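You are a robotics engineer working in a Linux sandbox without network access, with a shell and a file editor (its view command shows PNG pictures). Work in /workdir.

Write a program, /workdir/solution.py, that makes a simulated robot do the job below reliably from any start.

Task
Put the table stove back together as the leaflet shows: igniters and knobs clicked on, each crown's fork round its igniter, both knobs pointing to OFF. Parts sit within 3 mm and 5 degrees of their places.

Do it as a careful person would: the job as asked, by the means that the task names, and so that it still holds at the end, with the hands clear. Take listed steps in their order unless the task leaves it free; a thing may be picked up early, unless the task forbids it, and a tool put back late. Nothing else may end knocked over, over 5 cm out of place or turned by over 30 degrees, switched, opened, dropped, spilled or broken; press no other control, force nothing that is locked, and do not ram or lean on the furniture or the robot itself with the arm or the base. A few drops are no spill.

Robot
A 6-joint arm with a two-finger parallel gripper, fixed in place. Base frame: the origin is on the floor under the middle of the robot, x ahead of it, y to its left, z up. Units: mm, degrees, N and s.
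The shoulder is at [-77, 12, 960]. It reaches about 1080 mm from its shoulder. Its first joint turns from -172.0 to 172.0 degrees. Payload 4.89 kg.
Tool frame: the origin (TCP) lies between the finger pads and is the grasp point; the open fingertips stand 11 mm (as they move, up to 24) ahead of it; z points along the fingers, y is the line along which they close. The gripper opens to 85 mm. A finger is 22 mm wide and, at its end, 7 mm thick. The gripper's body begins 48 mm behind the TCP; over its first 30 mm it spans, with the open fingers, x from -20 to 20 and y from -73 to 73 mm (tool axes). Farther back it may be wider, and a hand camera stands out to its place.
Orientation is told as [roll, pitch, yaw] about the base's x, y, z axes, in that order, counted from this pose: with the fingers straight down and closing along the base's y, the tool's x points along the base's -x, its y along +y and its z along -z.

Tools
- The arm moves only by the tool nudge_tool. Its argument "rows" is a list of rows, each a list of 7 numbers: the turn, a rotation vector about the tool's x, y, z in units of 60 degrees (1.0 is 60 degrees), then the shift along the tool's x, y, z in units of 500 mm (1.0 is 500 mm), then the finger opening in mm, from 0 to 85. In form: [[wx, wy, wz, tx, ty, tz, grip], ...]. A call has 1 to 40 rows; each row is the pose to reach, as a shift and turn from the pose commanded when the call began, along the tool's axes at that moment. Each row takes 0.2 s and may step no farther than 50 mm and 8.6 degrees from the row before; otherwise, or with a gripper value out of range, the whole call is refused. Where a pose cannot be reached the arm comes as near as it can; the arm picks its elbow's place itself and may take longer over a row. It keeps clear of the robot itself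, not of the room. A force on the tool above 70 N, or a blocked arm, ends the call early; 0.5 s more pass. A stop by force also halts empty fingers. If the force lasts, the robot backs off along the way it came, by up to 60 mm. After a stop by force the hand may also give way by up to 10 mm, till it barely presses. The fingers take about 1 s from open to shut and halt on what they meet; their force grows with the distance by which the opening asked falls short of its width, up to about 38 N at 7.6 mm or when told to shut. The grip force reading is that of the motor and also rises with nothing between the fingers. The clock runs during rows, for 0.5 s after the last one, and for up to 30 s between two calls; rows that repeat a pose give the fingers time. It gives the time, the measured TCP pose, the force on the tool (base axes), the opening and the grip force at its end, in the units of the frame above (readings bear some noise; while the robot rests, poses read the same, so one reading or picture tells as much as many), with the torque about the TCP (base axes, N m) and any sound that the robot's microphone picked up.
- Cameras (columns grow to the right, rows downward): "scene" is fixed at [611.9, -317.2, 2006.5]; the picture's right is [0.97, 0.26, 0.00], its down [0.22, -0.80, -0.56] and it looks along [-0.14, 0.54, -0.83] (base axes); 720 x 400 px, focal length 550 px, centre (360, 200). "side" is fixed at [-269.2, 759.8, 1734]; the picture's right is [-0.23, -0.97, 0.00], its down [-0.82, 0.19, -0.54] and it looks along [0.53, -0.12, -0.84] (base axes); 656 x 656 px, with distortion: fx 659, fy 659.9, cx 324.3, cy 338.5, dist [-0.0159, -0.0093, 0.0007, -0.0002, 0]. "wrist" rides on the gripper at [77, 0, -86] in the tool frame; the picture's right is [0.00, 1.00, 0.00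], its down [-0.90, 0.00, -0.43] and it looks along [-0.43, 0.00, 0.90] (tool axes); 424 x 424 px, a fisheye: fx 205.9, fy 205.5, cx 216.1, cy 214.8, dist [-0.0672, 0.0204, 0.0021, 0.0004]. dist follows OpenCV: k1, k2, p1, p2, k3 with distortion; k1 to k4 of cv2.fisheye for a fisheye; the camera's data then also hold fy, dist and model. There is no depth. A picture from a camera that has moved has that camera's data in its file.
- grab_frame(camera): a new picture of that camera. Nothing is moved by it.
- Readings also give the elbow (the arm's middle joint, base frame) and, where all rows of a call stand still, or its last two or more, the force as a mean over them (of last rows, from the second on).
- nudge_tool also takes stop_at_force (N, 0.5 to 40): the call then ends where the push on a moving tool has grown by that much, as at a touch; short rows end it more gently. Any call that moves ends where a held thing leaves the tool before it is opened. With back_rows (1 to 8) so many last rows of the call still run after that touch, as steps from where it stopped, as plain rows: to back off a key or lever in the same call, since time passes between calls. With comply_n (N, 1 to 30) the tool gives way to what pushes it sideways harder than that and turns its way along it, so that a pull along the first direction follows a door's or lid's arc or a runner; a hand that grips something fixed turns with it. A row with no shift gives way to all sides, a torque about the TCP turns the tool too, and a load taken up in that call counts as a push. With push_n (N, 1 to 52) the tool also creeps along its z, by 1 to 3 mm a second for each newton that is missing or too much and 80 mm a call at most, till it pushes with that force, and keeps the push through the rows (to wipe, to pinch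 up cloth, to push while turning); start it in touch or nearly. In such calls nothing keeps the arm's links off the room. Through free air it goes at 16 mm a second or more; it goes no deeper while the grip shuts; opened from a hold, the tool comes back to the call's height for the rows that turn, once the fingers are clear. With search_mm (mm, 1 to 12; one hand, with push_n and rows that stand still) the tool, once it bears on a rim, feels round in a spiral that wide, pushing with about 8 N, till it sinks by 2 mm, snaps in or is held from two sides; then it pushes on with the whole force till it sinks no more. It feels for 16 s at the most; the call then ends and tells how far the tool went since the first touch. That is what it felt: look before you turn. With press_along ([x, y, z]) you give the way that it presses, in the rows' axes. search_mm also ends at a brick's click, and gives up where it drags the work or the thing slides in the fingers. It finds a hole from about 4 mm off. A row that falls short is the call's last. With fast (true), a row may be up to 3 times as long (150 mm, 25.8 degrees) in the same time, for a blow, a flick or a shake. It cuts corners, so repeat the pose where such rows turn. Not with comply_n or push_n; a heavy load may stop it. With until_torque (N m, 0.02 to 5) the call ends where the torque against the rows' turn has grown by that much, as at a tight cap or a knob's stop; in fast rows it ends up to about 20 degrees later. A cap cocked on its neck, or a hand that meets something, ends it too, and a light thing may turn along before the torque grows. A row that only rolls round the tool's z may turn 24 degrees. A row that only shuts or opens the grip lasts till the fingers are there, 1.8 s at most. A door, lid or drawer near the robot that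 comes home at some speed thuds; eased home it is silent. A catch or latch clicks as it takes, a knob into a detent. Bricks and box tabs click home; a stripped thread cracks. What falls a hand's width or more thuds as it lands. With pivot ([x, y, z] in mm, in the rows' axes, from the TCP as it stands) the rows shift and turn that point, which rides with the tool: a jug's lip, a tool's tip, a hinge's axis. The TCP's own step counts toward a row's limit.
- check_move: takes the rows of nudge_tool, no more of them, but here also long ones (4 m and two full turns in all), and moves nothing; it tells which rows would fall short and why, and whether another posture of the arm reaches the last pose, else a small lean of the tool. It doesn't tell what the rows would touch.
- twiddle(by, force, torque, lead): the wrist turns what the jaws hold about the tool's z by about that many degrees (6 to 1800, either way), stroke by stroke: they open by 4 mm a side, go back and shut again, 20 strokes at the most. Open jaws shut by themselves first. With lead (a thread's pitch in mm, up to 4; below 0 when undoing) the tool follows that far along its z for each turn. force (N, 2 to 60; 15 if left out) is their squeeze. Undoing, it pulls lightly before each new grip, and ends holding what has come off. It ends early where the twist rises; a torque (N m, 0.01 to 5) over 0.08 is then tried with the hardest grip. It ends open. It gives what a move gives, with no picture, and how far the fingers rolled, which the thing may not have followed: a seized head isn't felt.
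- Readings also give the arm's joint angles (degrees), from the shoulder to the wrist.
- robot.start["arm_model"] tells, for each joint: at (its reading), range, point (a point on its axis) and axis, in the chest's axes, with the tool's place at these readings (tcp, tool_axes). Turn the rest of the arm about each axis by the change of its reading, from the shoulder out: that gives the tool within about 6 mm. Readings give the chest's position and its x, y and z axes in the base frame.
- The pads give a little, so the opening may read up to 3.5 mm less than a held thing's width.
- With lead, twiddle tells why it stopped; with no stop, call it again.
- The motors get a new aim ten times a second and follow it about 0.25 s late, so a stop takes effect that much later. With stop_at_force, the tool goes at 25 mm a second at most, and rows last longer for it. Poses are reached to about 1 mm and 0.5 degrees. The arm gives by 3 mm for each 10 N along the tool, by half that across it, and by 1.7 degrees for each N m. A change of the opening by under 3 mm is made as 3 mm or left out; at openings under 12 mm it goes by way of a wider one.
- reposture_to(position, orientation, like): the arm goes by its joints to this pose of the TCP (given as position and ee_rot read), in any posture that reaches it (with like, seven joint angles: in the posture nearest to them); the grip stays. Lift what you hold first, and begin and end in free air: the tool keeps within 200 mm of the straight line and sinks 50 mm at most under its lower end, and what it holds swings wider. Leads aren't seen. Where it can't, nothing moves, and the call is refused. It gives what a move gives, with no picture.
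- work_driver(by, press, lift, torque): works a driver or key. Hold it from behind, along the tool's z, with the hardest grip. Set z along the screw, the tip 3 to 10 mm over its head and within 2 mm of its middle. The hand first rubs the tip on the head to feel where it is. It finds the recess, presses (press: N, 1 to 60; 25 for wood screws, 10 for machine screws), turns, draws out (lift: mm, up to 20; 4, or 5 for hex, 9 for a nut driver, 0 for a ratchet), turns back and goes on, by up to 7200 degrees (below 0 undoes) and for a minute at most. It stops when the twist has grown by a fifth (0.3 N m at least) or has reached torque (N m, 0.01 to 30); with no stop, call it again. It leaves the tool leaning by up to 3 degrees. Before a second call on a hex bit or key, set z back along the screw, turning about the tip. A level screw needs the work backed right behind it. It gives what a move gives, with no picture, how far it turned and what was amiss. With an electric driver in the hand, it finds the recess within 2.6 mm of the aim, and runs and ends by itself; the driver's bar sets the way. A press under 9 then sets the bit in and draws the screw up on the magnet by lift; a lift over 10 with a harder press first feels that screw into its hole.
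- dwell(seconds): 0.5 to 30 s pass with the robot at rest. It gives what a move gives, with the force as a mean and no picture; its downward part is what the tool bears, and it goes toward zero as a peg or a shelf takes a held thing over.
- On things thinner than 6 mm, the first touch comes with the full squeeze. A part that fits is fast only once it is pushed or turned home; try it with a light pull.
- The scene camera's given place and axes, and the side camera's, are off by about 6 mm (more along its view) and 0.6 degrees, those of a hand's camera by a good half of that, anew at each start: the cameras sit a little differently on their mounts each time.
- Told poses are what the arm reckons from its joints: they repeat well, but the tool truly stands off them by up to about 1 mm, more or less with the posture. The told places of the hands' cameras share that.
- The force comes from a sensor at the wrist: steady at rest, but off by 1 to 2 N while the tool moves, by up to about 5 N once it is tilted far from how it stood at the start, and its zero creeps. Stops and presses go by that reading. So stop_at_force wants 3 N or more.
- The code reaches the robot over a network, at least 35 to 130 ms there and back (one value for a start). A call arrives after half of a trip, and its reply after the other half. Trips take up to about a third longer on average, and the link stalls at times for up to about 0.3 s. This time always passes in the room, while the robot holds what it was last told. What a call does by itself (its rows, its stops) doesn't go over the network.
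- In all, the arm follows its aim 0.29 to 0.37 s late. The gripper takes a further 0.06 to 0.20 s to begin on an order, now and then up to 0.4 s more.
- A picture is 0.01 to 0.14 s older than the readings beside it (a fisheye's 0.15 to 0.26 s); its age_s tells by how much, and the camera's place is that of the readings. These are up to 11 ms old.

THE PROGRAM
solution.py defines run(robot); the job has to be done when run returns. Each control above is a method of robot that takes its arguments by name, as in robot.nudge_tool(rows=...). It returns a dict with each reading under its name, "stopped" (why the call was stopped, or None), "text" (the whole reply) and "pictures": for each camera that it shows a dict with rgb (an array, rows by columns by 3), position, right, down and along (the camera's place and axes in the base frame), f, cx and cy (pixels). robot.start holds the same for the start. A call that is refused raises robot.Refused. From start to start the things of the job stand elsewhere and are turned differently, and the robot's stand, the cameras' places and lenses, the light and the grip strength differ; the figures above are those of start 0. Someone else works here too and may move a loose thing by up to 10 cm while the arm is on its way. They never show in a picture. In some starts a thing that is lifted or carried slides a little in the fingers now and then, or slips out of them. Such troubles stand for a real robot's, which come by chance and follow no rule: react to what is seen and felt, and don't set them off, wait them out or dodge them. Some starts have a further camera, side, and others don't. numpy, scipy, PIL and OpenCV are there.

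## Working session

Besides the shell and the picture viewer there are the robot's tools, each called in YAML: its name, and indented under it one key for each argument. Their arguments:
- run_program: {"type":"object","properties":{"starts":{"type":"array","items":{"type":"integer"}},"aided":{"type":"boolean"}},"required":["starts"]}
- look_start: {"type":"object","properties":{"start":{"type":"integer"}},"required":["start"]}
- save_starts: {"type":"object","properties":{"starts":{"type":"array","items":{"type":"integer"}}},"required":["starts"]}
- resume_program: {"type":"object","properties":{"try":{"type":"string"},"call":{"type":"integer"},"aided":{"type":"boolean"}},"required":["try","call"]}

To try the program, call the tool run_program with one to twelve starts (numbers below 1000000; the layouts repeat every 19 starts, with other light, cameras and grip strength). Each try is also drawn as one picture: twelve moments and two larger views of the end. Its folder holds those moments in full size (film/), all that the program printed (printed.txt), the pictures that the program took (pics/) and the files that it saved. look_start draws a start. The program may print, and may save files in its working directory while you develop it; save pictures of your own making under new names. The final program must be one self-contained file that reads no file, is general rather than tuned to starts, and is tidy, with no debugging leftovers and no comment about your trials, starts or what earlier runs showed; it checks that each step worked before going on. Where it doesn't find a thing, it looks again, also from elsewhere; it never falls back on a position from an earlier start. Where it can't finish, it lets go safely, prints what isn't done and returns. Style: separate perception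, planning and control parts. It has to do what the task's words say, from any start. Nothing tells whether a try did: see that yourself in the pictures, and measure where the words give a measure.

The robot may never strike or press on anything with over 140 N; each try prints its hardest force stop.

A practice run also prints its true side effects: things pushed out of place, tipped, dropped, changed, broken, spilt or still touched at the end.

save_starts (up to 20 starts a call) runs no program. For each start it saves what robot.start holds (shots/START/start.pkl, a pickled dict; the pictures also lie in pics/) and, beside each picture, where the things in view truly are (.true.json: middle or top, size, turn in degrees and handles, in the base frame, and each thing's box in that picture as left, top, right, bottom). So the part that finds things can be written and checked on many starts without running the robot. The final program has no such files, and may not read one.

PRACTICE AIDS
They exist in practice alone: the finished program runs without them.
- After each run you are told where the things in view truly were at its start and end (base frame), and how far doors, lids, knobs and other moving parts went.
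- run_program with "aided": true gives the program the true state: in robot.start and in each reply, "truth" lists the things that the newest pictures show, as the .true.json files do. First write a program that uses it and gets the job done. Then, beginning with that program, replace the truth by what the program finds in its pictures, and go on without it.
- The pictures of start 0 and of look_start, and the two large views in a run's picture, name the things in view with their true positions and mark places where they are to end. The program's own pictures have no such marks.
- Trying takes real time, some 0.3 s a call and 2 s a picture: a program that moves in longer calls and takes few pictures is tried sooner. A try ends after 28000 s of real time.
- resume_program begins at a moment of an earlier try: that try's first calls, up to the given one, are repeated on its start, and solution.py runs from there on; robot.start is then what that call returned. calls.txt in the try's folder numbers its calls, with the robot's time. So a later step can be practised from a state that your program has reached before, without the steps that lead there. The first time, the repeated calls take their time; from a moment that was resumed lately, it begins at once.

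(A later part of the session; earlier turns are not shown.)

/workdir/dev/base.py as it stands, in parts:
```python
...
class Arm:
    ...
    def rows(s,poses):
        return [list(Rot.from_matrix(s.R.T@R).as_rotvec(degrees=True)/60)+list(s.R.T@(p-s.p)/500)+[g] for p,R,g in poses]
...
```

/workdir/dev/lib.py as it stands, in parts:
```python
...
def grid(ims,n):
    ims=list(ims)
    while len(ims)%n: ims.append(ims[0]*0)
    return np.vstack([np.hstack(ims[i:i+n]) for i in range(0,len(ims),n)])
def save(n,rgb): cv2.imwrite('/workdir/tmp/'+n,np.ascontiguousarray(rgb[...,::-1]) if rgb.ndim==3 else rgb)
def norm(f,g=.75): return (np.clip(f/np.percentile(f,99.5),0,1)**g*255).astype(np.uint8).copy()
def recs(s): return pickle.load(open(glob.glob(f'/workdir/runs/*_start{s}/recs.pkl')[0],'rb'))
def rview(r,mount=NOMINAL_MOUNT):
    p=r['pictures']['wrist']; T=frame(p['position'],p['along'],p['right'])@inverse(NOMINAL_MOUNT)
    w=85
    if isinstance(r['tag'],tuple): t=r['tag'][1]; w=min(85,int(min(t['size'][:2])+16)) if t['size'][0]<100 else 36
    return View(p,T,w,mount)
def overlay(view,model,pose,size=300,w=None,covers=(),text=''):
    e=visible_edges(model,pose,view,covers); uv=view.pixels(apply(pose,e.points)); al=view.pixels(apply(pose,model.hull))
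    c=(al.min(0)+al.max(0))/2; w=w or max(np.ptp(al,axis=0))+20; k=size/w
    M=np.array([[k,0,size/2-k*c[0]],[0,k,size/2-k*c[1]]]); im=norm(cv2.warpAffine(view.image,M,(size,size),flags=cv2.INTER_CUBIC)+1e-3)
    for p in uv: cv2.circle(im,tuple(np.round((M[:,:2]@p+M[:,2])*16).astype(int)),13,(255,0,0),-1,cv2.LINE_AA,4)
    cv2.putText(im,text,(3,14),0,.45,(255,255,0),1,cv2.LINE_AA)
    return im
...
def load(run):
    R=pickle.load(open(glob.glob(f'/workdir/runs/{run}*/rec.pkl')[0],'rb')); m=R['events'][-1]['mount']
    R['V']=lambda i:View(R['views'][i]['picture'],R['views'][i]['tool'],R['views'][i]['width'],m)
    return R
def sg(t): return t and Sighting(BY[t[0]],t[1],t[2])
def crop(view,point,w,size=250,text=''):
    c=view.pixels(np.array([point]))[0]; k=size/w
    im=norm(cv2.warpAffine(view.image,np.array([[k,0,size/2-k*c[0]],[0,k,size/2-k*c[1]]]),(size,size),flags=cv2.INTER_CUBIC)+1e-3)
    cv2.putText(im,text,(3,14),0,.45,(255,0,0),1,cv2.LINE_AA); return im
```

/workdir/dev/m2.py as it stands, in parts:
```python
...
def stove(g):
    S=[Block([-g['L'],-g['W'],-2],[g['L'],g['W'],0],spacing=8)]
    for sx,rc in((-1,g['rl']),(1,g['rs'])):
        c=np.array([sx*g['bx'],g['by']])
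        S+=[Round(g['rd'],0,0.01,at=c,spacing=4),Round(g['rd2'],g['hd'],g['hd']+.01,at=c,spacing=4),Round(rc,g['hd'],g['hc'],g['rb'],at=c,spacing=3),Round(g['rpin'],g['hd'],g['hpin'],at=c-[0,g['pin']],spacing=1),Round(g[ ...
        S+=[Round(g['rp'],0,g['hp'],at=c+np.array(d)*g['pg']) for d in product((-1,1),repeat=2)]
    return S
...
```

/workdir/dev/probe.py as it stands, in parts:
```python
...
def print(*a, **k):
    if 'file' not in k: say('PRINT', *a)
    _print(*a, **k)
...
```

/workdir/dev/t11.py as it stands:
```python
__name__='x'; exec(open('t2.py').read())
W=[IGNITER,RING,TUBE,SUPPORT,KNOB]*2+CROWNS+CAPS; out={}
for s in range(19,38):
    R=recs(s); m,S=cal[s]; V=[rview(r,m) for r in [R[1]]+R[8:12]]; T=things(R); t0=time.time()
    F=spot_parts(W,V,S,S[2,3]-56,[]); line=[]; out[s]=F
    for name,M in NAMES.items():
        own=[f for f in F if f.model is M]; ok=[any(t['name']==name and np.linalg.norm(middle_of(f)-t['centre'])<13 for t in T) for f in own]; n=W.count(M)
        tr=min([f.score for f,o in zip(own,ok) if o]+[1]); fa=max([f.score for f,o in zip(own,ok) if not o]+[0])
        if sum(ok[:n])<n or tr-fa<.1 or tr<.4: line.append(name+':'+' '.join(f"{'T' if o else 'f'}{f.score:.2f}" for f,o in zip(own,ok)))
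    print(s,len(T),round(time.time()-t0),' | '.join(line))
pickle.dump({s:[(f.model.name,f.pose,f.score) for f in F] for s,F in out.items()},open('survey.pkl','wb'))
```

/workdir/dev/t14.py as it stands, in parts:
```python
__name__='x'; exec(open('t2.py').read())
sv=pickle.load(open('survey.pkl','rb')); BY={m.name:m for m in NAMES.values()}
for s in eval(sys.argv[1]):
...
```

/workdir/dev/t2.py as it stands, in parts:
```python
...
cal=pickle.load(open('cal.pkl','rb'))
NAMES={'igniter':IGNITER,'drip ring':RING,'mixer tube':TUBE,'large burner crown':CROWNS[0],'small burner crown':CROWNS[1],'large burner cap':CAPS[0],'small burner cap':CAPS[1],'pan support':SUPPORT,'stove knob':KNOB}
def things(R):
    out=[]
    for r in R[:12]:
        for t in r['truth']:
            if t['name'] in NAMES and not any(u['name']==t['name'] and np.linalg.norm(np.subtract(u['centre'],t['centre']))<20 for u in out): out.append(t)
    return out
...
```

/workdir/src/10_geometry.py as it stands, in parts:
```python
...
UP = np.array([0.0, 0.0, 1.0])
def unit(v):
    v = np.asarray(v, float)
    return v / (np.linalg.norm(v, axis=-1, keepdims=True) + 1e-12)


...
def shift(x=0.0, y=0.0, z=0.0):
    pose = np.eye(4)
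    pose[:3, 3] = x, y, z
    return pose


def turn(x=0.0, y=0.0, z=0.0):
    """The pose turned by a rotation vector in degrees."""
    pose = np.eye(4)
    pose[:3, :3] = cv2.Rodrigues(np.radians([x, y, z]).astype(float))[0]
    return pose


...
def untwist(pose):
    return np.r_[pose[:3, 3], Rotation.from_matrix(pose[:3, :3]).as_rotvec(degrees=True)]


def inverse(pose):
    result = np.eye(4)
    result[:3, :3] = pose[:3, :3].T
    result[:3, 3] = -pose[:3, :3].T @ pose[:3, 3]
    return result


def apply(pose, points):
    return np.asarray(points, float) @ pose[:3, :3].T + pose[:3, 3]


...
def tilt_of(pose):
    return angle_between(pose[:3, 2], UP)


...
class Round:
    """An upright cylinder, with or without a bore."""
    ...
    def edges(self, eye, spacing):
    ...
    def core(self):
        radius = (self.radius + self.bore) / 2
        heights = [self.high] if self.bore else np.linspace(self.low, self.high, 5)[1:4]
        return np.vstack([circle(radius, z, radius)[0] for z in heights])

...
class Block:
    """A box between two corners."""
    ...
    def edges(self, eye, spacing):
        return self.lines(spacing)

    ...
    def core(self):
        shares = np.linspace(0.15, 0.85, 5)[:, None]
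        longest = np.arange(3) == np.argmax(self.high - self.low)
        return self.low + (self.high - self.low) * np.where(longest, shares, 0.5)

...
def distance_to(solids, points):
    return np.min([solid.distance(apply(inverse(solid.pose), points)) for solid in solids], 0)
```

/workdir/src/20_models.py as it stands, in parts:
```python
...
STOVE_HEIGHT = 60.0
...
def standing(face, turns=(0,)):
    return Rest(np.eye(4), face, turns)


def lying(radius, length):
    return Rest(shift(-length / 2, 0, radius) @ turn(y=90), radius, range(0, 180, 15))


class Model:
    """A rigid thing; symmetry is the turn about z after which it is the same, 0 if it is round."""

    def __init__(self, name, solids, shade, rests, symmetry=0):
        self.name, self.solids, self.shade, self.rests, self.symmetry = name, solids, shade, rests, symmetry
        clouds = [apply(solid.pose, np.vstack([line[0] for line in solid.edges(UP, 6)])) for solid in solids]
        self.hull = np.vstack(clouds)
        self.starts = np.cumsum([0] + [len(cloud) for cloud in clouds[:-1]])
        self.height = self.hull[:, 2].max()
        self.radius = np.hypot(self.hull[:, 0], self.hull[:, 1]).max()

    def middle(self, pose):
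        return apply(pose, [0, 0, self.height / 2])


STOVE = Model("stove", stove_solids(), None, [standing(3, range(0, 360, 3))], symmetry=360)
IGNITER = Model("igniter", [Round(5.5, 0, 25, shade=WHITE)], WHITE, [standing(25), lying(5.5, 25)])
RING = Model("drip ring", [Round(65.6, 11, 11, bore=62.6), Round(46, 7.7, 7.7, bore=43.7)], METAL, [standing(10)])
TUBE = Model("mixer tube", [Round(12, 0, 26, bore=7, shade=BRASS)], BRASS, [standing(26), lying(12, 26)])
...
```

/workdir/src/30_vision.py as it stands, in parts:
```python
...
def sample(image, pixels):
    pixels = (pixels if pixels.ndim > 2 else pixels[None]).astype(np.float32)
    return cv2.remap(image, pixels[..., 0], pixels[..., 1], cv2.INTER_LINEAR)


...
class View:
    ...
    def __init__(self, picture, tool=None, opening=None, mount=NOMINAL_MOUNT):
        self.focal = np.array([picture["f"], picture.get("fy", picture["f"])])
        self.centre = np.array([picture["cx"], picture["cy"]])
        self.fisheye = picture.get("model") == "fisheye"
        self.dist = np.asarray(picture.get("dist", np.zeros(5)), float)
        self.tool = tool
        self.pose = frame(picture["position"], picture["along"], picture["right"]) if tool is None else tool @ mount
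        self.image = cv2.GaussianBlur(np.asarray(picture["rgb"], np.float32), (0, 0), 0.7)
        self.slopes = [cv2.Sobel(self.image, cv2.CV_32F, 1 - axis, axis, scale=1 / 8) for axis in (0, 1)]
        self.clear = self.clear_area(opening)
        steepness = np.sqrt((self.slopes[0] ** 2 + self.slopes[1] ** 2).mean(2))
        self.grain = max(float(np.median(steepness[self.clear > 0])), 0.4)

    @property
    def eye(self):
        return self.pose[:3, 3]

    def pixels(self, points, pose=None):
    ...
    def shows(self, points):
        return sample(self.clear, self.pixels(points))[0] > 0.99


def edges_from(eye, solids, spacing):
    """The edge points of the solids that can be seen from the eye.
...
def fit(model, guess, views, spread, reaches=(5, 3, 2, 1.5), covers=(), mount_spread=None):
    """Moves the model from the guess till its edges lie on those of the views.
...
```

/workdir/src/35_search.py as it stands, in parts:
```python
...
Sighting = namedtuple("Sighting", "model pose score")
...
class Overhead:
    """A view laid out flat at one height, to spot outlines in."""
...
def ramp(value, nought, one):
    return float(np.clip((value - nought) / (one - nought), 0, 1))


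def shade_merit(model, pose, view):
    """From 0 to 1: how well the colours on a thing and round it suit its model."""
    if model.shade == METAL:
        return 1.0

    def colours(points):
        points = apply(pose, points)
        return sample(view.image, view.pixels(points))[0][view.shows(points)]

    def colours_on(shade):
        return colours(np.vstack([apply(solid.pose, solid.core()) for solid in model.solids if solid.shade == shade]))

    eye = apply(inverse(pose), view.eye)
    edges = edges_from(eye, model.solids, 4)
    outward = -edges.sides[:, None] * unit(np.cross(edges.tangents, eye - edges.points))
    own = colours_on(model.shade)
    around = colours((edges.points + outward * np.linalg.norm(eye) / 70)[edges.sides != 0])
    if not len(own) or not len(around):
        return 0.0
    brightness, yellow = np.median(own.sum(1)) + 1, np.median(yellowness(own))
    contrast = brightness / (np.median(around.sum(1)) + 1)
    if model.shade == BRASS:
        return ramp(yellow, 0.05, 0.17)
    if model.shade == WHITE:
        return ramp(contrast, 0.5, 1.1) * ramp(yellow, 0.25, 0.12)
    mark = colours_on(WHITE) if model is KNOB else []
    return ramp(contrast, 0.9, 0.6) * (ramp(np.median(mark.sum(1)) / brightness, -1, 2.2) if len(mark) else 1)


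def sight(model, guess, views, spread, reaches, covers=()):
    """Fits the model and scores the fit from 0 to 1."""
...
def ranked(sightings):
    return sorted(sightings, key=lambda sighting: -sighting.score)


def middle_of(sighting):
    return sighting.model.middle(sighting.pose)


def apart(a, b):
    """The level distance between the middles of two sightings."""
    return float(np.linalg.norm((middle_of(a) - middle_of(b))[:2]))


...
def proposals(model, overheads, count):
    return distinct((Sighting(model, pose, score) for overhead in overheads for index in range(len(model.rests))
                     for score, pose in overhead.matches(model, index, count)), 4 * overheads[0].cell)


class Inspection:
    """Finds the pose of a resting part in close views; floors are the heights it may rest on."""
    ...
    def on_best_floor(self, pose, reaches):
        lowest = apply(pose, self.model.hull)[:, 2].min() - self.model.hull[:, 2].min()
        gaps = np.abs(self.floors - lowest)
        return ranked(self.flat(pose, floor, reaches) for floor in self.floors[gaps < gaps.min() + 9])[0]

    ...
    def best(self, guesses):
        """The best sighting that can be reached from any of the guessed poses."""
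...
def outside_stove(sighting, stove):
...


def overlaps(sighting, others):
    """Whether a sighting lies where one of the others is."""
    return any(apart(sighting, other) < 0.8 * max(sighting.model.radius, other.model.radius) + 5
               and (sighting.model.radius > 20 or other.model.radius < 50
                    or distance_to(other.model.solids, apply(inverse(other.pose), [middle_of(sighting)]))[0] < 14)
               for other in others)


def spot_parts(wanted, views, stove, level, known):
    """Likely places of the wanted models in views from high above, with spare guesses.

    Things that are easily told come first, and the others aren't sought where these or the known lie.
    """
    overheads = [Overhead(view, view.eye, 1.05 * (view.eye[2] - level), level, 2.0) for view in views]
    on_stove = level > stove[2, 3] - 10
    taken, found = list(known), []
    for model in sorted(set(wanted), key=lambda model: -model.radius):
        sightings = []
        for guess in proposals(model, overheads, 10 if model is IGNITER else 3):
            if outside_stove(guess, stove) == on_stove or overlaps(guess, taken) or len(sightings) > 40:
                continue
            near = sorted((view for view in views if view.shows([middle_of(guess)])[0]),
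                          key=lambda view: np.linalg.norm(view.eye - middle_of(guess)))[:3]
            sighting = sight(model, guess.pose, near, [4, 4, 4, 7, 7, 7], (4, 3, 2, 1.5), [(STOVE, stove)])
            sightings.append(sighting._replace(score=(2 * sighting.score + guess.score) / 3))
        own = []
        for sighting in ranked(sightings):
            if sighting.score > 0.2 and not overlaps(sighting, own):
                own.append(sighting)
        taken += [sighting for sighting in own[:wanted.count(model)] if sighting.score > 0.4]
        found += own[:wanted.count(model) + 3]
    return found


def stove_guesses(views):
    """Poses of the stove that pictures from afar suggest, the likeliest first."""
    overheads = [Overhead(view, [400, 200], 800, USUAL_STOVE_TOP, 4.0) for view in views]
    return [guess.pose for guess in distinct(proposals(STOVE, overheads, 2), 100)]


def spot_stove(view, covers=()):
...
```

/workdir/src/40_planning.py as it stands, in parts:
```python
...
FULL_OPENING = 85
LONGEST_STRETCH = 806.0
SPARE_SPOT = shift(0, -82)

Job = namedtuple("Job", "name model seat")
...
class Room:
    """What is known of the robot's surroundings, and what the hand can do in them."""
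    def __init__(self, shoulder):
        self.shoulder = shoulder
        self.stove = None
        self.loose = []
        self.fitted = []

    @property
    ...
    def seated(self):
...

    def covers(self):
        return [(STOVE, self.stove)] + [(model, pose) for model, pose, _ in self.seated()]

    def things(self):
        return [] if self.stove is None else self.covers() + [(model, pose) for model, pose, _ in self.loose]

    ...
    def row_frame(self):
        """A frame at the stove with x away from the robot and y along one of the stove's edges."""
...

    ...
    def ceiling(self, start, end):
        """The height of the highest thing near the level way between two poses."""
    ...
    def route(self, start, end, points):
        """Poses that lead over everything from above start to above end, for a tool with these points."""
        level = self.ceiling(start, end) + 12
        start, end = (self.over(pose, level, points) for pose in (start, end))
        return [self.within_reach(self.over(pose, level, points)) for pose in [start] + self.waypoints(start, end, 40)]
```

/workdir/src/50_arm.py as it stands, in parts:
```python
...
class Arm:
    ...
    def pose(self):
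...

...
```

View /workdir/runs/014_start38/film.png

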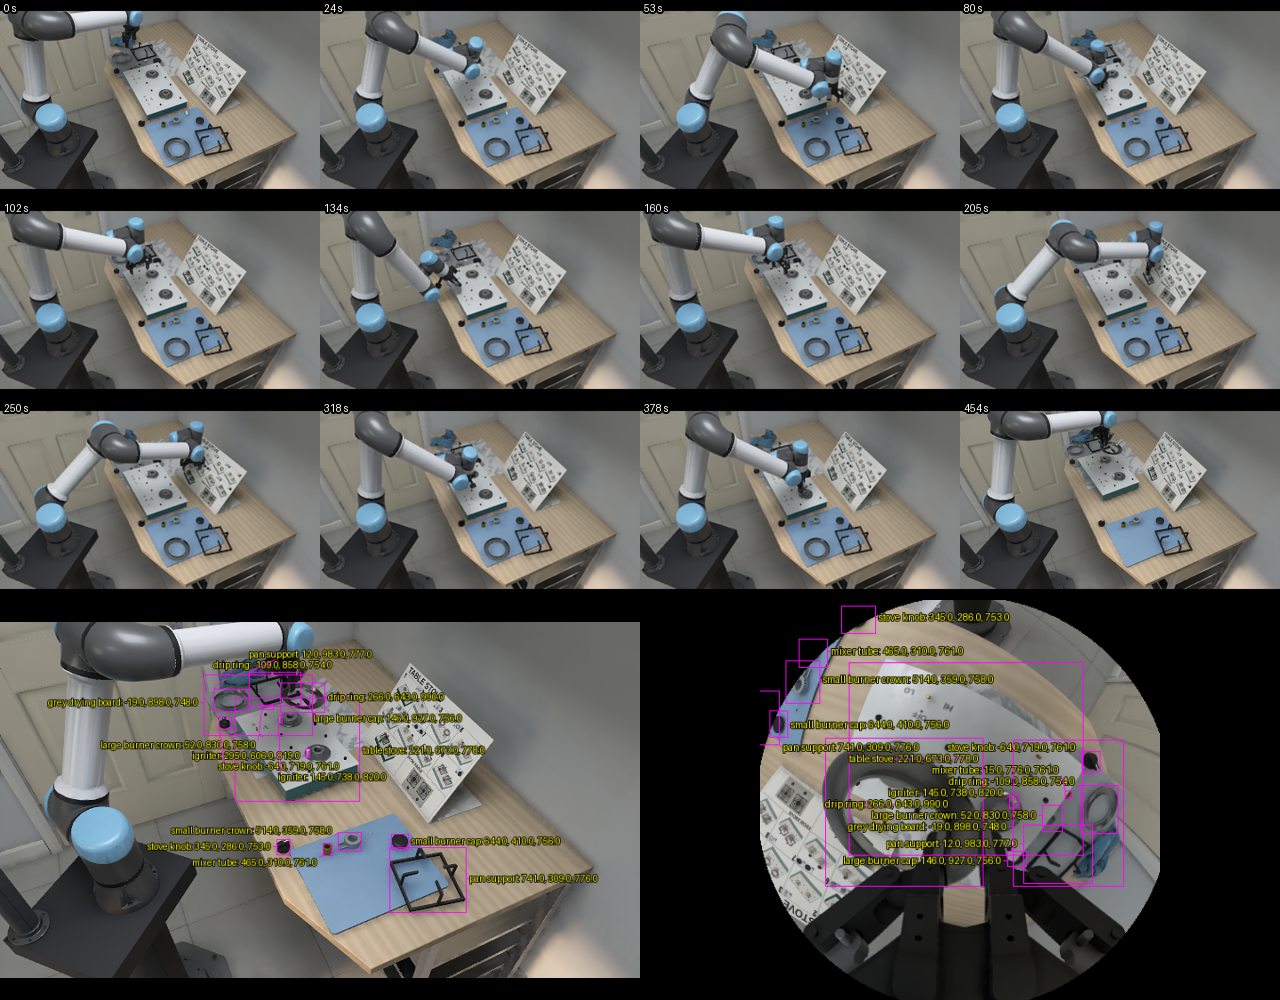

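```bash
cd /workdir/dev; cat t2.py | head -30; cat > t16.py <<'EOF'
__name__='x'; exec(open('t2.py').read())
sv=pickle.load(open('survey.pkl','rb')); ims=[]; rows=[]
def feats(pose,view):
    model=IGNITER; eye=apply(inverse(pose),view.eye); e=edges_from(eye,model.solids,2)
    out=-e.sides[:,None]*unit(np.cross(e.tangents,eye-e.points)); d=np.linalg.norm(eye)
    col=lambda p:sample(view.image,view.pixels(apply(pose,p)))[0]
    own=np.median(col(model.solids[0].core()).sum(1))
    P=np.vstack([(e.points+out*(d/70+k))[e.sides!=0] for k in (0,3,6,9,12,15)]); px=view.pixels(apply(pose,P))
    b=col(P).sum(1); st=np.sqrt((sample(view.slopes[0],px)[0]**2+sample(view.slopes[1],px)[0]**2).mean(1))
    return [np.median(b)/own,np.percentile(b,85)/own,np.percentile(b,10)/own,np.median(st)/view.grain,np.median(st)/own*300,np.percentile(st,30)/view.grain]
for s in range(19,38):
    R=recs(s); m,S=cal[s]; V=[rview(r,m) for r in [R[1]]+R[8:12]]; T=things(R)
    for n,p,sc in sv[s]:
        if n!='igniter': continue
        g=Sighting(IGNITER,p,sc); ok=any(t['name']=='igniter' and np.linalg.norm(middle_of(g)-t['centre'])<13 for t in T)
        v=min((v for v in V if v.shows([middle_of(g)])[0]),key=lambda v:np.linalg.norm(v.eye-middle_of(g)))
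        f=feats(p,v); rows.append((ok,sc,s,f,crop(v,middle_of(g),50,110,f"{s}{'T' if ok else 'f'}{sc:.2f}")))
rows.sort(key=lambda r:(-r[0],-r[1]))
Tr=[r for r in rows if r[0]]; Fa=[r for r in rows if not r[0]]
save('a.png',grid([r[4] for r in Tr+Fa[:47]],12))
for name,X in(('true',Tr),('false',Fa[:40])):
    a=np.array([r[3] for r in X]); print(name,len(X)); print(np.percentile(a,[0,10,50,90,100],axis=0))
print(np.array([[r[1]]+r[3] for r in Fa[:20]]))
EOF
python3 t16.py
```

```text
exec(open('lib.py').read())
cal=pickle.load(open('cal.pkl','rb'))
NAMES={'igniter':IGNITER,'drip ring':RING,'mixer tube':TUBE,'large burner crown':CROWNS[0],'small burner crown':CROWNS[1],'large burner cap':CAPS[0],'small burner cap':CAPS[1],'pan support':SUPPORT,'stove knob':KNOB}
def things(R):
    out=[]
    for r in R[:12]:
        for t in r['truth']:
            if t['name'] in NAMES and not any(u['name']==t['name'] and np.linalg.norm(np.subtract(u['centre'],t['centre']))<20 for u in out): out.append(t)
    return out
if __name__=='__main__':
  stats={}
  for s in range(19,38):
    R=recs(s); m,S=cal[s]; V=[rview(r,m) for r in [R[1]]+R[8:12]]; T=things(R); t0=time.time()
    O=[Overhead(v,v.eye,340,744,2.) for v in V]
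    for name,M in NAMES.items():
        c=sorted([(sc,i,M.middle(p)) for o in O for i in range(len(M.rests)) for sc,p in o.matches(M,i,4)],key=lambda x:-x[0])
        u=[]
        for x in c:
            if not any(np.linalg.norm(x[2][:2]-y[2][:2])<10 and x[1]==y[1] for y in u): u.append(x)
        for t in T:
            if t['name']!=name: continue
            ri=int(t['tilt']>45); uu=[x for x in u if x[1]==ri]
            k=[i for i,x in enumerate(uu) if np.linalg.norm(x[2][:2]-t['centre'][:2])<12]
            stats.setdefault((name,ri),[]).append((k[0],round(uu[k[0]][0],2)) if k else (99,s))
  print(time.time()-t0)
  for k,v in stats.items(): print(k,len(v),'worst ranks',sorted(v)[::-1][:7],'low',sorted(x[1] for x in v)[:5])
true 40
[[0.41 0.48 0.21 0.52 0.61 0.38]
 [0.57 0.65 0.28 0.72 0.72 0.5 ]
 [0.66 0.72 0.56 0.93 1.14 0.64]
 [0.85 0.97 0.66 1.49 2.18 1.11]
 [1.31 1.66 0.81 2.03 3.94 1.54]]
false 40
[[ 0.67  0.9   0.38  1.26  1.75  0.56]
 [ 0.76  1.01  0.45  2.34  2.68  1.26]
 [ 0.88  1.12  0.55  5.97  6.97  2.81]
 [ 1.1   1.58  0.74  9.12 13.26  5.44]
 [ 1.43  1.92  0.84 10.51 16.65  6.42]]
[[ 0.54  1.    1.29  0.62  5.97  7.26  2.72]
 [ 0.52  1.05  1.58  0.69  9.81 15.66  5.93]
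 [ 0.5   0.76  1.09  0.41  5.54  8.07  2.42]
 [ 0.5   1.09  1.67  0.73  8.37 13.26  4.5 ]
 [ 0.5   0.89  1.04  0.7   5.41  4.57  3.49]
 [ 0.49  0.84  1.16  0.57  8.17  9.07  4.64]
 [ 0.49  0.8   1.01  0.55  5.96  6.71  3.04]
 [ 0.49  1.11  1.41  0.67  6.73  9.1   2.82]
 [ 0.48  0.78  1.1   0.55  2.96  2.65  1.33]
 [ 0.48  0.71  1.    0.45  9.87 11.67  6.42]
 [ 0.47  1.43  1.92  0.84  3.55  6.36  1.59]
 [ 0.47  0.74  1.    0.49  9.09 11.21  5.76]
 [ 0.46  1.05  1.48  0.75  9.38 13.31  6.1 ]
 [ 0.46  0.76  1.07  0.47  6.37  7.22  2.86]
 [ 0.46  0.87  1.05  0.68  4.1   4.27  2.59]
 [ 0.46  0.82  1.03  0.52  5.07  5.83  2.8 ]
 [ 0.45  0.8   1.03  0.54  6.4   6.35  3.31]
 [ 0.45  1.13  1.36  0.7   5.39  7.7   2.51]
 [ 0.45  0.99  1.4   0.82  3.85  6.56  2.5 ]
 [ 0.45  0.81  1.08  0.48  5.99  6.97  3.41]]
```

View /workdir/tmp/a.png

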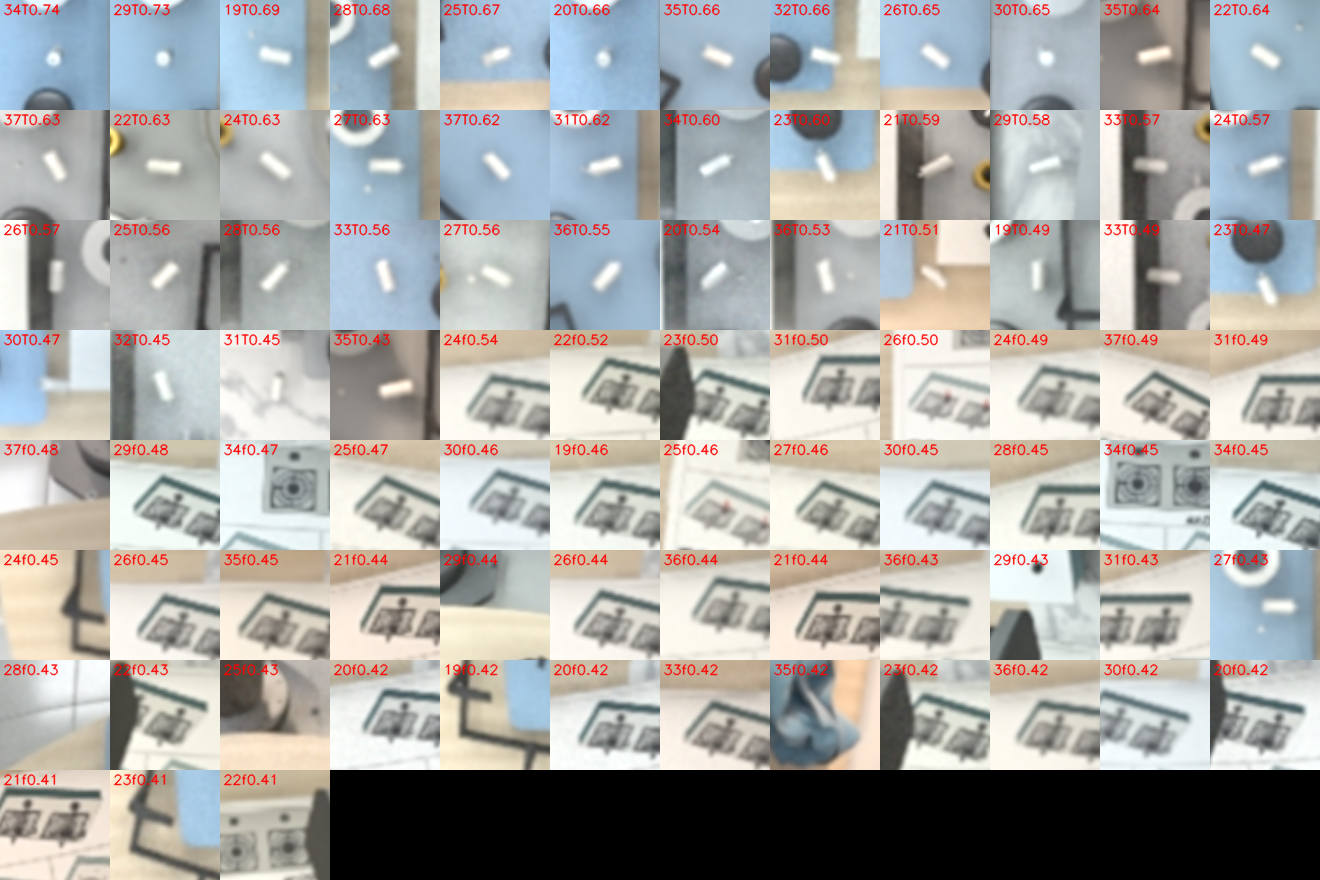

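```bash
cd /workdir; python3 - <<'EOF'
import re
def sub(f,a,b,n=1):
    s=open(f).read(); assert s.count(a)>=1,(f,a); open(f,'w').write(s.replace(a,b) if n==0 else s.replace(a,b,n))
f='src/20_models.py'
sub(f,'''    """A rigid thing; symmetry is the turn about z after which it is the same, 0 if it is round."""

    def __init__(self, name, solids, shade, rests, symmetry=0):
        self.name, self.solids, self.shade, self.rests, self.symmetry = name, solids, shade, rests, symmetry
        clouds = [apply(solid.pose, np.vstack([line[0] for line in solid.edges(UP, 6)])) for solid in solids]
        self.hull = np.vstack(clouds)
        self.starts = np.cumsum([0] + [len(cloud) for cloud in clouds[:-1]])
        self.height = self.hull[:, 2].max()
''','''    """A rigid thing; symmetry is the turn about z after which it is the same, 0 if it is round.

    The unseen solids take up room, but aren't sought in pictures.
    """

    def __init__(self, name, solids, shade, rests, symmetry=0, unseen=()):
        self.name, self.solids, self.shade, self.rests, self.symmetry = name, solids, shade, rests, symmetry
        clouds = [apply(solid.pose, np.vstack([line[0] for line in solid.edges(UP, 6)])) for solid in (*solids, *unseen)]
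        self.hull = np.vstack(clouds)
        self.starts = np.cumsum([0] + [len(cloud) for cloud in clouds[:-1]])
        self.height = np.vstack(clouds[:len(solids)])[:, 2].max()
''')
sub(f,'''WHITE, [standing(25), lying(5.5, 25)])''','''WHITE, [standing(25), lying(5.5, 25)],
                unseen=[Round(1, 25, 29.5)])''')
sub(f,'''METAL, [standing(10)])''','''METAL, [standing(10)],
             unseen=[Round(61.6, 0, 0, bore=43.7)])''')
f='src/30_vision.py'
sub(f,'''        steepness = np.sqrt((self.slopes[0] ** 2 + self.slopes[1] ** 2).mean(2))
        self.grain = max(float(np.median(steepness[self.clear > 0])), 0.4)
''','''        self.steepness = np.sqrt((self.slopes[0] ** 2 + self.slopes[1] ** 2).mean(2))
        self.grain = max(float(np.median(self.steepness[self.clear > 0])), 0.4)
''')
f='src/35_search.py'
sub(f,'''    def colours(points):
        points = apply(pose, points)
        return sample(view.image, view.pixels(points))[0][view.shows(points)]

    def colours_on(shade):
        return colours(np.vstack([apply(solid.pose, solid.core()) for solid in model.solids if solid.shade == shade]))
''','''    def read(image, points):
        points = apply(pose, points)
        return sample(image, view.pixels(points))[0][view.shows(points)]

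    def colours_on(shade):
        cores = [apply(solid.pose, solid.core()) for solid in model.solids if solid.shade == shade]
        return read(view.image, np.vstack(cores))

    def outline(margin):
        return (edges.points + outward * (np.linalg.norm(eye) / 70 + margin))[edges.sides != 0]
''')
sub(f,'''    own = colours_on(model.shade)
    around = colours((edges.points + outward * np.linalg.norm(eye) / 70)[edges.sides != 0])
''','''    own, around = colours_on(model.shade), read(view.image, outline(0))
''')
sub(f,'''        return ramp(contrast, 0.5, 1.1) * ramp(yellow, 0.25, 0.12)
''','''        clutter = np.median(read(view.steepness, np.vstack([outline(margin) for margin in range(0, 16, 3)])))
        return ramp(contrast, 0.5, 1.05) * ramp(yellow, 0.25, 0.12) * ramp(clutter / view.grain, 6, 2)
''')
sub(f,'''        lowest = apply(pose, self.model.hull)[:, 2].min() - self.model.hull[:, 2].min()
        gaps = np.abs(self.floors - lowest)
''','''        gaps = np.abs(self.floors - apply(pose, self.model.hull)[:, 2].min())
''')
sub(f,'''            near = sorted((view for view in views if view.shows([middle_of(guess)])[0]),
                          key=lambda view: np.linalg.norm(view.eye - middle_of(guess)))[:3]
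''','''            near = sorted((view for view in views if view.shows([middle_of(guess)])[0]),
                          key=lambda view: np.linalg.norm(view.eye - middle_of(guess)))[:3]
            if not any(shade_merit(model, guess.pose, view) > 0.3 for view in near):
                continue
''')
EOF
cd dev; cat > t17.py <<'EOF'
exec(open('lib.py').read())
R=load('014')
for e in R['events']:
    if e['kind']=='examine' and e['hint'][0]=='igniter':
        g=sg(e['result'] or e['hint']); V=[R['V'](i) for i in e['views']]; S=e['stove']
        I=Inspection(IGNITER,V,S[2,3]+np.array([-60,-52,0]),[(STOVE,S)]); b=I.best([g.pose])
        print(e['views'],apply(inverse(S),middle_of(b)),round(tilt_of(b.pose)),round(b.score,2),[round(shade_merit(IGNITER,b.pose,v),2) for v in V])
EOF
python3 t17.py; python3 t11.py
```

```text
[12, 13] [245.7   99.96 -46.63] 90 0.55 [1.0, 1.0]
[15, 16] [  0.77 -81.92   5.42] 90 0.29 [1.0, 1.0]
[17, 18, 19] [ -0.29 -81.02   5.5 ] 90 0.36 [1.0, 1.0, 0.89]
[23, 24] [  0.06 -82.5   12.61] 0 0.24 [0.77, 0.97]
[25, 26, 27] [ -0.05 -82.3   12.58] 0 0.49 [1.0, 1.0, 0.91]
[32, 33] [ 37.22 235.48 -34.28] 71 0.13 [0.24, 0.51]
[34, 35] [ 37.37 242.71 -43.51] 22 0.08 [0.4, 0.43]
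[36, 37] [ 38.85 241.2  -39.52] 0 0.04 [0.0, 0.23]
[39, 40] [-24.65 273.05 -47.48] 0 0.2 [0.66, 0.21]
[41, 42] [-24.23 265.76 -47.47] 0 0.2 [1.0, 1.0]
[43, 44] [-314.48   77.4   -46.62] 90 0.45 [1.0, 1.0]
[46, 47] [ -0.03 -80.75   5.42] 90 0.33 [1.0, 1.0]
[51, 52] [  0.37 -83.13  12.57] 0 0.3 [0.81, 1.0]
19 14 7 igniter:T0.69 T0.49 f0.37 f0.36 T0.36
20 14 7 
21 14 6 igniter:T0.59 T0.51 T0.40 f0.39 f0.38
22 14 6 
23 14 7 igniter:T0.60 T0.47 T0.38 f0.38 f0.37
24 14 6 igniter:T0.63 T0.57 T0.44 f0.43 f0.39
25 14 6 igniter:T0.67 T0.56 f0.46 f0.43 T0.43
26 14 6 igniter:T0.65 T0.57 f0.41 f0.41 T0.41
27 14 7 igniter:T0.63 T0.56 f0.43 f0.40 T0.37
28 14 6 igniter:T0.68 T0.56 f0.41 f0.38 T0.37
29 14 6 
30 14 6 igniter:T0.65 T0.47 f0.39 f0.38 T0.37
31 14 6 igniter:T0.62 T0.45 f0.40 f0.40 f0.38
32 14 6 igniter:T0.66 T0.45 f0.40 f0.39 f0.39
33 14 7 
34 14 7 
35 14 7 igniter:T0.66 T0.64 T0.43 f0.41 f0.39
36 14 6 
37 14 7 
```

```bash
cd /workdir/dev; cat leaf.py; python3 - <<'EOF'
__name__='x'; exec(open('t2.py').read())
ims=[]
for s in (19,23,29,34):
    R=recs(s); m,S=cal[s]; V=[rview(r,m) for r in [R[1]]+R[8:12]]
    print(s,sorted({t['name'] for r in R[:12] for t in r['truth']}-set(NAMES)))
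    ims+=[cv2.resize(norm(v.image),(300,300),interpolation=cv2.INTER_AREA) for v in V]
save('a.png',grid(ims,5))
EOF
```

```text
from base import *
import glob
fs=sorted(glob.glob('../runs/003_start0/pics/*_wrist.png'))[1:11]
TL=np.array([493,875.6,997.]); ex=unit([321,-270.5,0]); h=np.array([ex[1],-ex[0],0]); ey=h*0.5+np.array([0,0,-0.866])
uv=[(u,v) for v,us in ((55,(55,160,260,365)),(140,(365,260,160,55)),(215,(105,300))) for u in us]
ims=[]
for f,(u,v) in zip(fs,uv):
    c=load(f[:-4]); ims.append(plane_view(c,TL+(u-70)*ex+(v-40)*ey,ex,ey,140,120,5))
save('../tmp/l1.png',np.vstack([np.hstack(ims[:2]),np.hstack(ims[2:4])]))
save('../tmp/l2.png',np.vstack([np.hstack([ims[7],ims[6]]),np.hstack([ims[5],ims[4]])]))
save('../tmp/l3.png',np.hstack(ims[8:10]))
19 ['blue drying board', 'grey drying board', 'table stove', 'table stove leaflet']
23 ['blue drying board', 'grey drying board', 'table stove', 'table stove leaflet']
29 ['blue drying board', 'grey drying board', 'table stove', 'table stove leaflet']
34 ['blue drying board', 'grey drying board', 'table stove', 'table stove leaflet']
```

View /workdir/tmp/a.png

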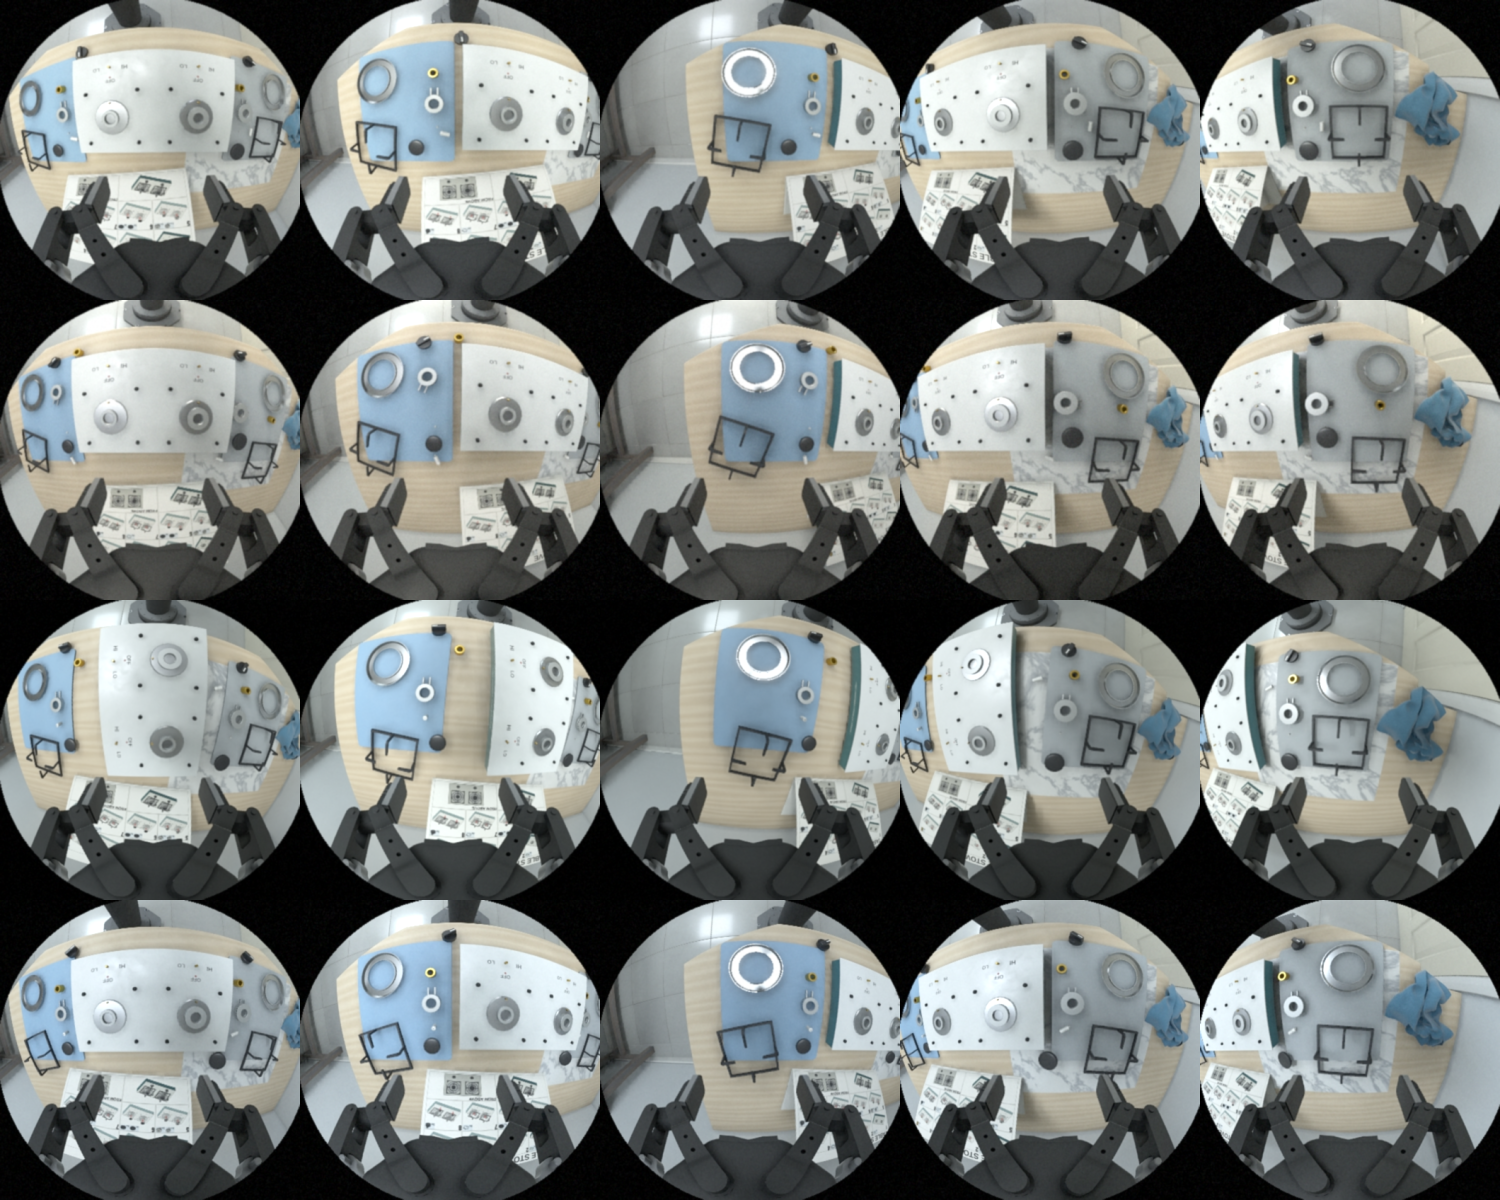

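```bash
cd /workdir/dev; cat > t18.py <<'EOF'
__name__='x'; exec(open('t2.py').read())
LEAFLET = Model("leaflet", [Block([0, -210, 0], [0, 210, 297], turn(y=30), spacing=10)], None, [], symmetry=360)
ims=[]
for s in range(19,38):
    R=recs(s); m,S=cal[s]; V=[rview(r,m) for r in [R[1]]+R[8:12]]; t=[t for r in R[:12] for t in r['truth'] if 'leaflet' in t['name']][0]
    room=Room(np.array([60,0,960.])); room.stove=S; t0=time.time(); row=room.row_frame()
    F=[fit(LEAFLET,row@shift(x,y,-60),V,[30,40,1,.1,.1,6],(12,8,5,3,2),[(STOVE,S)]) for x in (200,240,280) for y in range(-120,121,60)]
    F.sort(key=lambda f:-np.nanmean(f.support)); b=F[0]
    print(s,untwist(inverse(row)@b.pose)[[0,1,5]],[round(float(np.nanmean(f.support)),2) for f in F[:6]],LEAFLET.middle(b.pose@shift(x=74))-t['centre'],t['size'],round(time.time()-t0,1))
    if s in(19,23,29,34): ims+=[overlay(v,LEAFLET,b.pose,300,420) for v in V]
save('a.png',grid(ims,5))
EOF
python3 t18.py
```

```text
19 [ 225.73 -112.38    4.95] [0.83, 0.83, 0.58, 0.51, 0.51, 0.44] [-13.39 -17.39  -1.02] [420.0, 193.0, 265.0] 0.9
20 [293.8   -4.65  10.48] [0.74, 0.5, 0.31, 0.3, 0.29, 0.22] [-11.83 -18.3    0.12] [420.0, 193.0, 265.0] 0.9
21 [273.97 -90.92  16.73] [0.91, 0.91, 0.64, 0.47, 0.26, 0.25] [-10.07 -18.96  -0.45] [420.0, 193.0, 265.0] 0.9
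22 [268.05 -20.47   1.82] [0.76, 0.76, 0.76, 0.52, 0.48, 0.48] [-14.35 -17.63   0.14] [420.0, 193.0, 265.0] 0.9
23 [269.28  12.57   3.38] [0.73, 0.73, 0.73, 0.55, 0.55, 0.43] [-14.4 -16.2  -0.3] [420.0, 193.0, 265.0] 0.9
24 [ 260.41 -116.89    8.33] [0.82, 0.82, 0.82, 0.5, 0.43, 0.25] [-13.6  -17.6   -0.17] [420.0, 193.0, 265.0] 0.9
25 [250.4  -50.32 -11.82] [0.67, 0.54, 0.51, 0.51, 0.42, 0.42] [-18.07 -13.07  -1.26] [420.0, 193.0, 265.0] 0.9
26 [238.95 -16.21  -0.36] [0.74, 0.74, 0.73, 0.56, 0.45, 0.39] [-13.88 -15.58  -0.54] [420.0, 193.0, 265.0] 0.9
27 [290.04 -42.66  -8.32] [0.77, 0.77, 0.77, 0.62, 0.38, 0.33] [-16.44 -13.94  -1.56] [420.0, 193.0, 265.0] 0.9
28 [282.27 -42.8    7.64] [0.25, 0.25, 0.24, 0.22, 0.21, 0.2] [-40.6   17.07  -3.83] [420.0, 193.0, 265.0] 0.9
29 [272.55 -74.14  -7.16] [0.79, 0.79, 0.78, 0.5, 0.32, 0.32] [-15.17 -16.03  -0.35] [420.0, 193.0, 265.0] 0.9
30 [280.47 -77.61  -2.48] [0.73, 0.73, 0.73, 0.73, 0.55, 0.32] [-16.02 -15.97  -0.71] [420.0, 193.0, 265.0] 0.9
31 [ 283.81 -129.7     3.1 ] [0.28, 0.27, 0.25, 0.23, 0.21, 0.21] [ 32.07 -54.18  -4.32] [420.0, 193.0, 265.0] 0.9
32 [281.17  -3.55   3.5 ] [0.75, 0.75, 0.74, 0.52, 0.49, 0.47] [-14.32 -15.04   0.12] [420.0, 193.0, 265.0] 0.9
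33 [244.72 -62.84  -2.27] [0.69, 0.69, 0.67, 0.52, 0.5, 0.38] [-15.54 -16.49  -1.61] [420.0, 193.0, 265.0] 0.9
34 [232.17 -86.41  -4.21] [0.82, 0.82, 0.81, 0.66, 0.53, 0.52] [-20.87   0.64   0.27] [420.0, 193.0, 265.0] 0.9
35 [238.05 -34.8   -2.67] [0.73, 0.73, 0.59, 0.46, 0.4, 0.38] [-14.7  -16.23  -0.24] [420.0, 193.0, 265.0] 0.9
36 [282.45 -85.74   9.5 ] [0.81, 0.81, 0.81, 0.81, 0.58, 0.45] [-11.74 -19.36  -1.53] [420.0, 193.0, 265.0] 0.9
37 [284.87 -55.81 -18.1 ] [0.8, 0.8, 0.79, 0.27, 0.27, 0.25] [-17.81 -11.83  -1.29] [420.0, 193.0, 265.0] 0.9
```

```bash
cd /workdir; cat > dev/ed.py <<'EOF'
def sub(f,a,b,n=1):
    f='/workdir/src/'+[x for x in __import__('os').listdir('/workdir/src') if x.startswith(f)][0]
    s=open(f).read(); assert s.count(a)>=1,(f,a); open(f,'w').write(s.replace(a,b) if n==0 else s.replace(a,b,n))
def between(f,a,b,new):
    f='/workdir/src/'+[x for x in __import__('os').listdir('/workdir/src') if x.startswith(f)][0]
    s=open(f).read(); i=s.index(a); j=s.index(b,i+1) if b else len(s); open(f,'w').write(s[:i]+new+s[j:])
EOF
python3 - <<'EOF'
exec(open('dev/ed.py').read())
sub('20','''IGNITER = Model(''','''LEAFLET = Model("leaflet", [Block([0, -210, 0], [0, 210, 297], turn(y=30), spacing=10)], None, [], symmetry=360,
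                unseen=[Block([0, -210, z], [0, 210, z], turn(y=30)) for z in range(30, 297, 30)])
IGNITER = Model(''')
between('35','def overlaps','def stove_guesses','''def overlaps(sighting, others):
    """Whether a sighting lies where one of the others is."""
    return any(apart(sighting, other) < 0.8 * max(sighting.model.radius, other.model.radius, 12) + 5
               and (sighting.model.radius > 20 or other.model.radius < 50
                    or distance_to(other.model.solids, apply(inverse(other.pose), [middle_of(sighting)]))[0] < 14)
               for other in others)


def spot_parts(wanted, views, stove, level, known, covers):
    """Likely places of the wanted models in views from high above, with spare guesses.

    Things that are easily told come first, and the others aren't sought where these or the known lie.
    """
    overheads = [Overhead(view, view.eye, 1.05 * (view.eye[2] - level), level, 2.0) for view in views]
    on_stove = level > stove[2, 3] - 10
    taken, found = list(known), []
    for model in sorted(set(wanted), key=lambda model: -model.radius):
        sightings = []
        for guess in proposals(model, overheads, 10 if model is IGNITER else 3):
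            if outside_stove(guess, stove) == on_stove or overlaps(guess, taken) or len(sightings) > 40:
                continue
            near = sorted((view for view in views if view.shows([middle_of(guess)])[0]),
                          key=lambda view: np.linalg.norm(view.eye - middle_of(guess)))[:3]
            shade = max((shade_merit(model, guess.pose, view) for view in near), default=0)
            if shade > 0.3:
                sighting = sight(model, guess.pose, near, [4, 4, 4, 7, 7, 7], (4, 3, 2, 1.5), covers)
                sightings.append(sighting._replace(score=(2 * sighting.score + shade * guess.score) / 3))
        own = []
        for sighting in ranked(sightings):
            if sighting.score > 0.25 and not overlaps(sighting, own):
                own.append(sighting)
        taken += [sighting for sighting in own[:wanted.count(model)] if sighting.score > 0.4]
        found += own[:wanted.count(model) + 3]
    return found


def spot_leaflet(views, row, stove):
    """The pose of the leaflet, which is sought beyond the stove, or None."""
    for yaw, x, y in product((0, 14, -14, 28, -28), (270, 230, 310), (-60, 0, -120, 60, 120)):
        result = fit(LEAFLET, row @ shift(x, y, -STOVE_HEIGHT) @ turn(z=yaw), views, [30, 40, 1, 0.1, 0.1, 6],
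                     (12, 8, 5, 3, 2), [(STOVE, stove)])
        if np.nansum(result.support) > 0.62 * max(np.isfinite(result.support).sum(), 2):
            return result.pose
    return None


''')
sub('40','''        self.stove = None
        self.loose = []
''','''        self.stove = None
        self.leaflet = None
        self.loose = []
''')
sub('40','''        return [(STOVE, self.stove)] + [(model, pose) for model, pose, _ in self.seated()]
''','''        """The things that stay where they are, the stove first."""
        fixed = [(STOVE, self.stove), (LEAFLET, self.leaflet)] + [sighting[:2] for sighting in self.seated()]
        return [(model, pose) for model, pose in fixed if pose is not None]
''')
sub('40','''[(model, pose) for model, pose, _ in self.loose]''','''[sighting[:2] for sighting in self.loose]''')
sub('40','''level = self.ceiling(start, end) + 12''','''level = self.ceiling(start, end) + CLEARANCE''')
sub('40','''LONGEST_STRETCH = 806.0
''','''LONGEST_STRETCH = 806.0
CLEARANCE = 25.0
''')
EOF
cd dev; sed -i 's/F=spot_parts(W,V,S,S\[2,3\]-56,\[\])/room=Room(np.array([60,0,960.])); room.stove=S; room.leaflet=spot_leaflet(V,room.row_frame(),S); print("noleaf" if room.leaflet is None else "",end=""); F=spot_parts(W,V,S,S[2,3]-56,[],room.covers())/' t11.py; python3 t11.py
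```

```text
19 14 7 
20 14 7 stove knob:T0.48 T0.37 f0.30
21 14 7 
22 14 7 
23 14 7 igniter:T0.60 T0.38 f0.37 f0.35 f0.35 | stove knob:T0.57 T0.37
24 14 7 
25 14 7 
26 14 6 
27 14 7 
28 14 8 
29 14 7 stove knob:T0.62 T0.43 f0.35 f0.32
30 14 6 igniter:T0.65 T0.47 f0.39 f0.38 f0.36
31 14 7 igniter:T0.62 T0.45 f0.40 f0.36 f0.35
32 14 6 igniter:T0.66 T0.45 f0.40 f0.37 f0.34
33 14 7 
34 14 7 
35 14 8 
36 14 7 
37 14 8 
```

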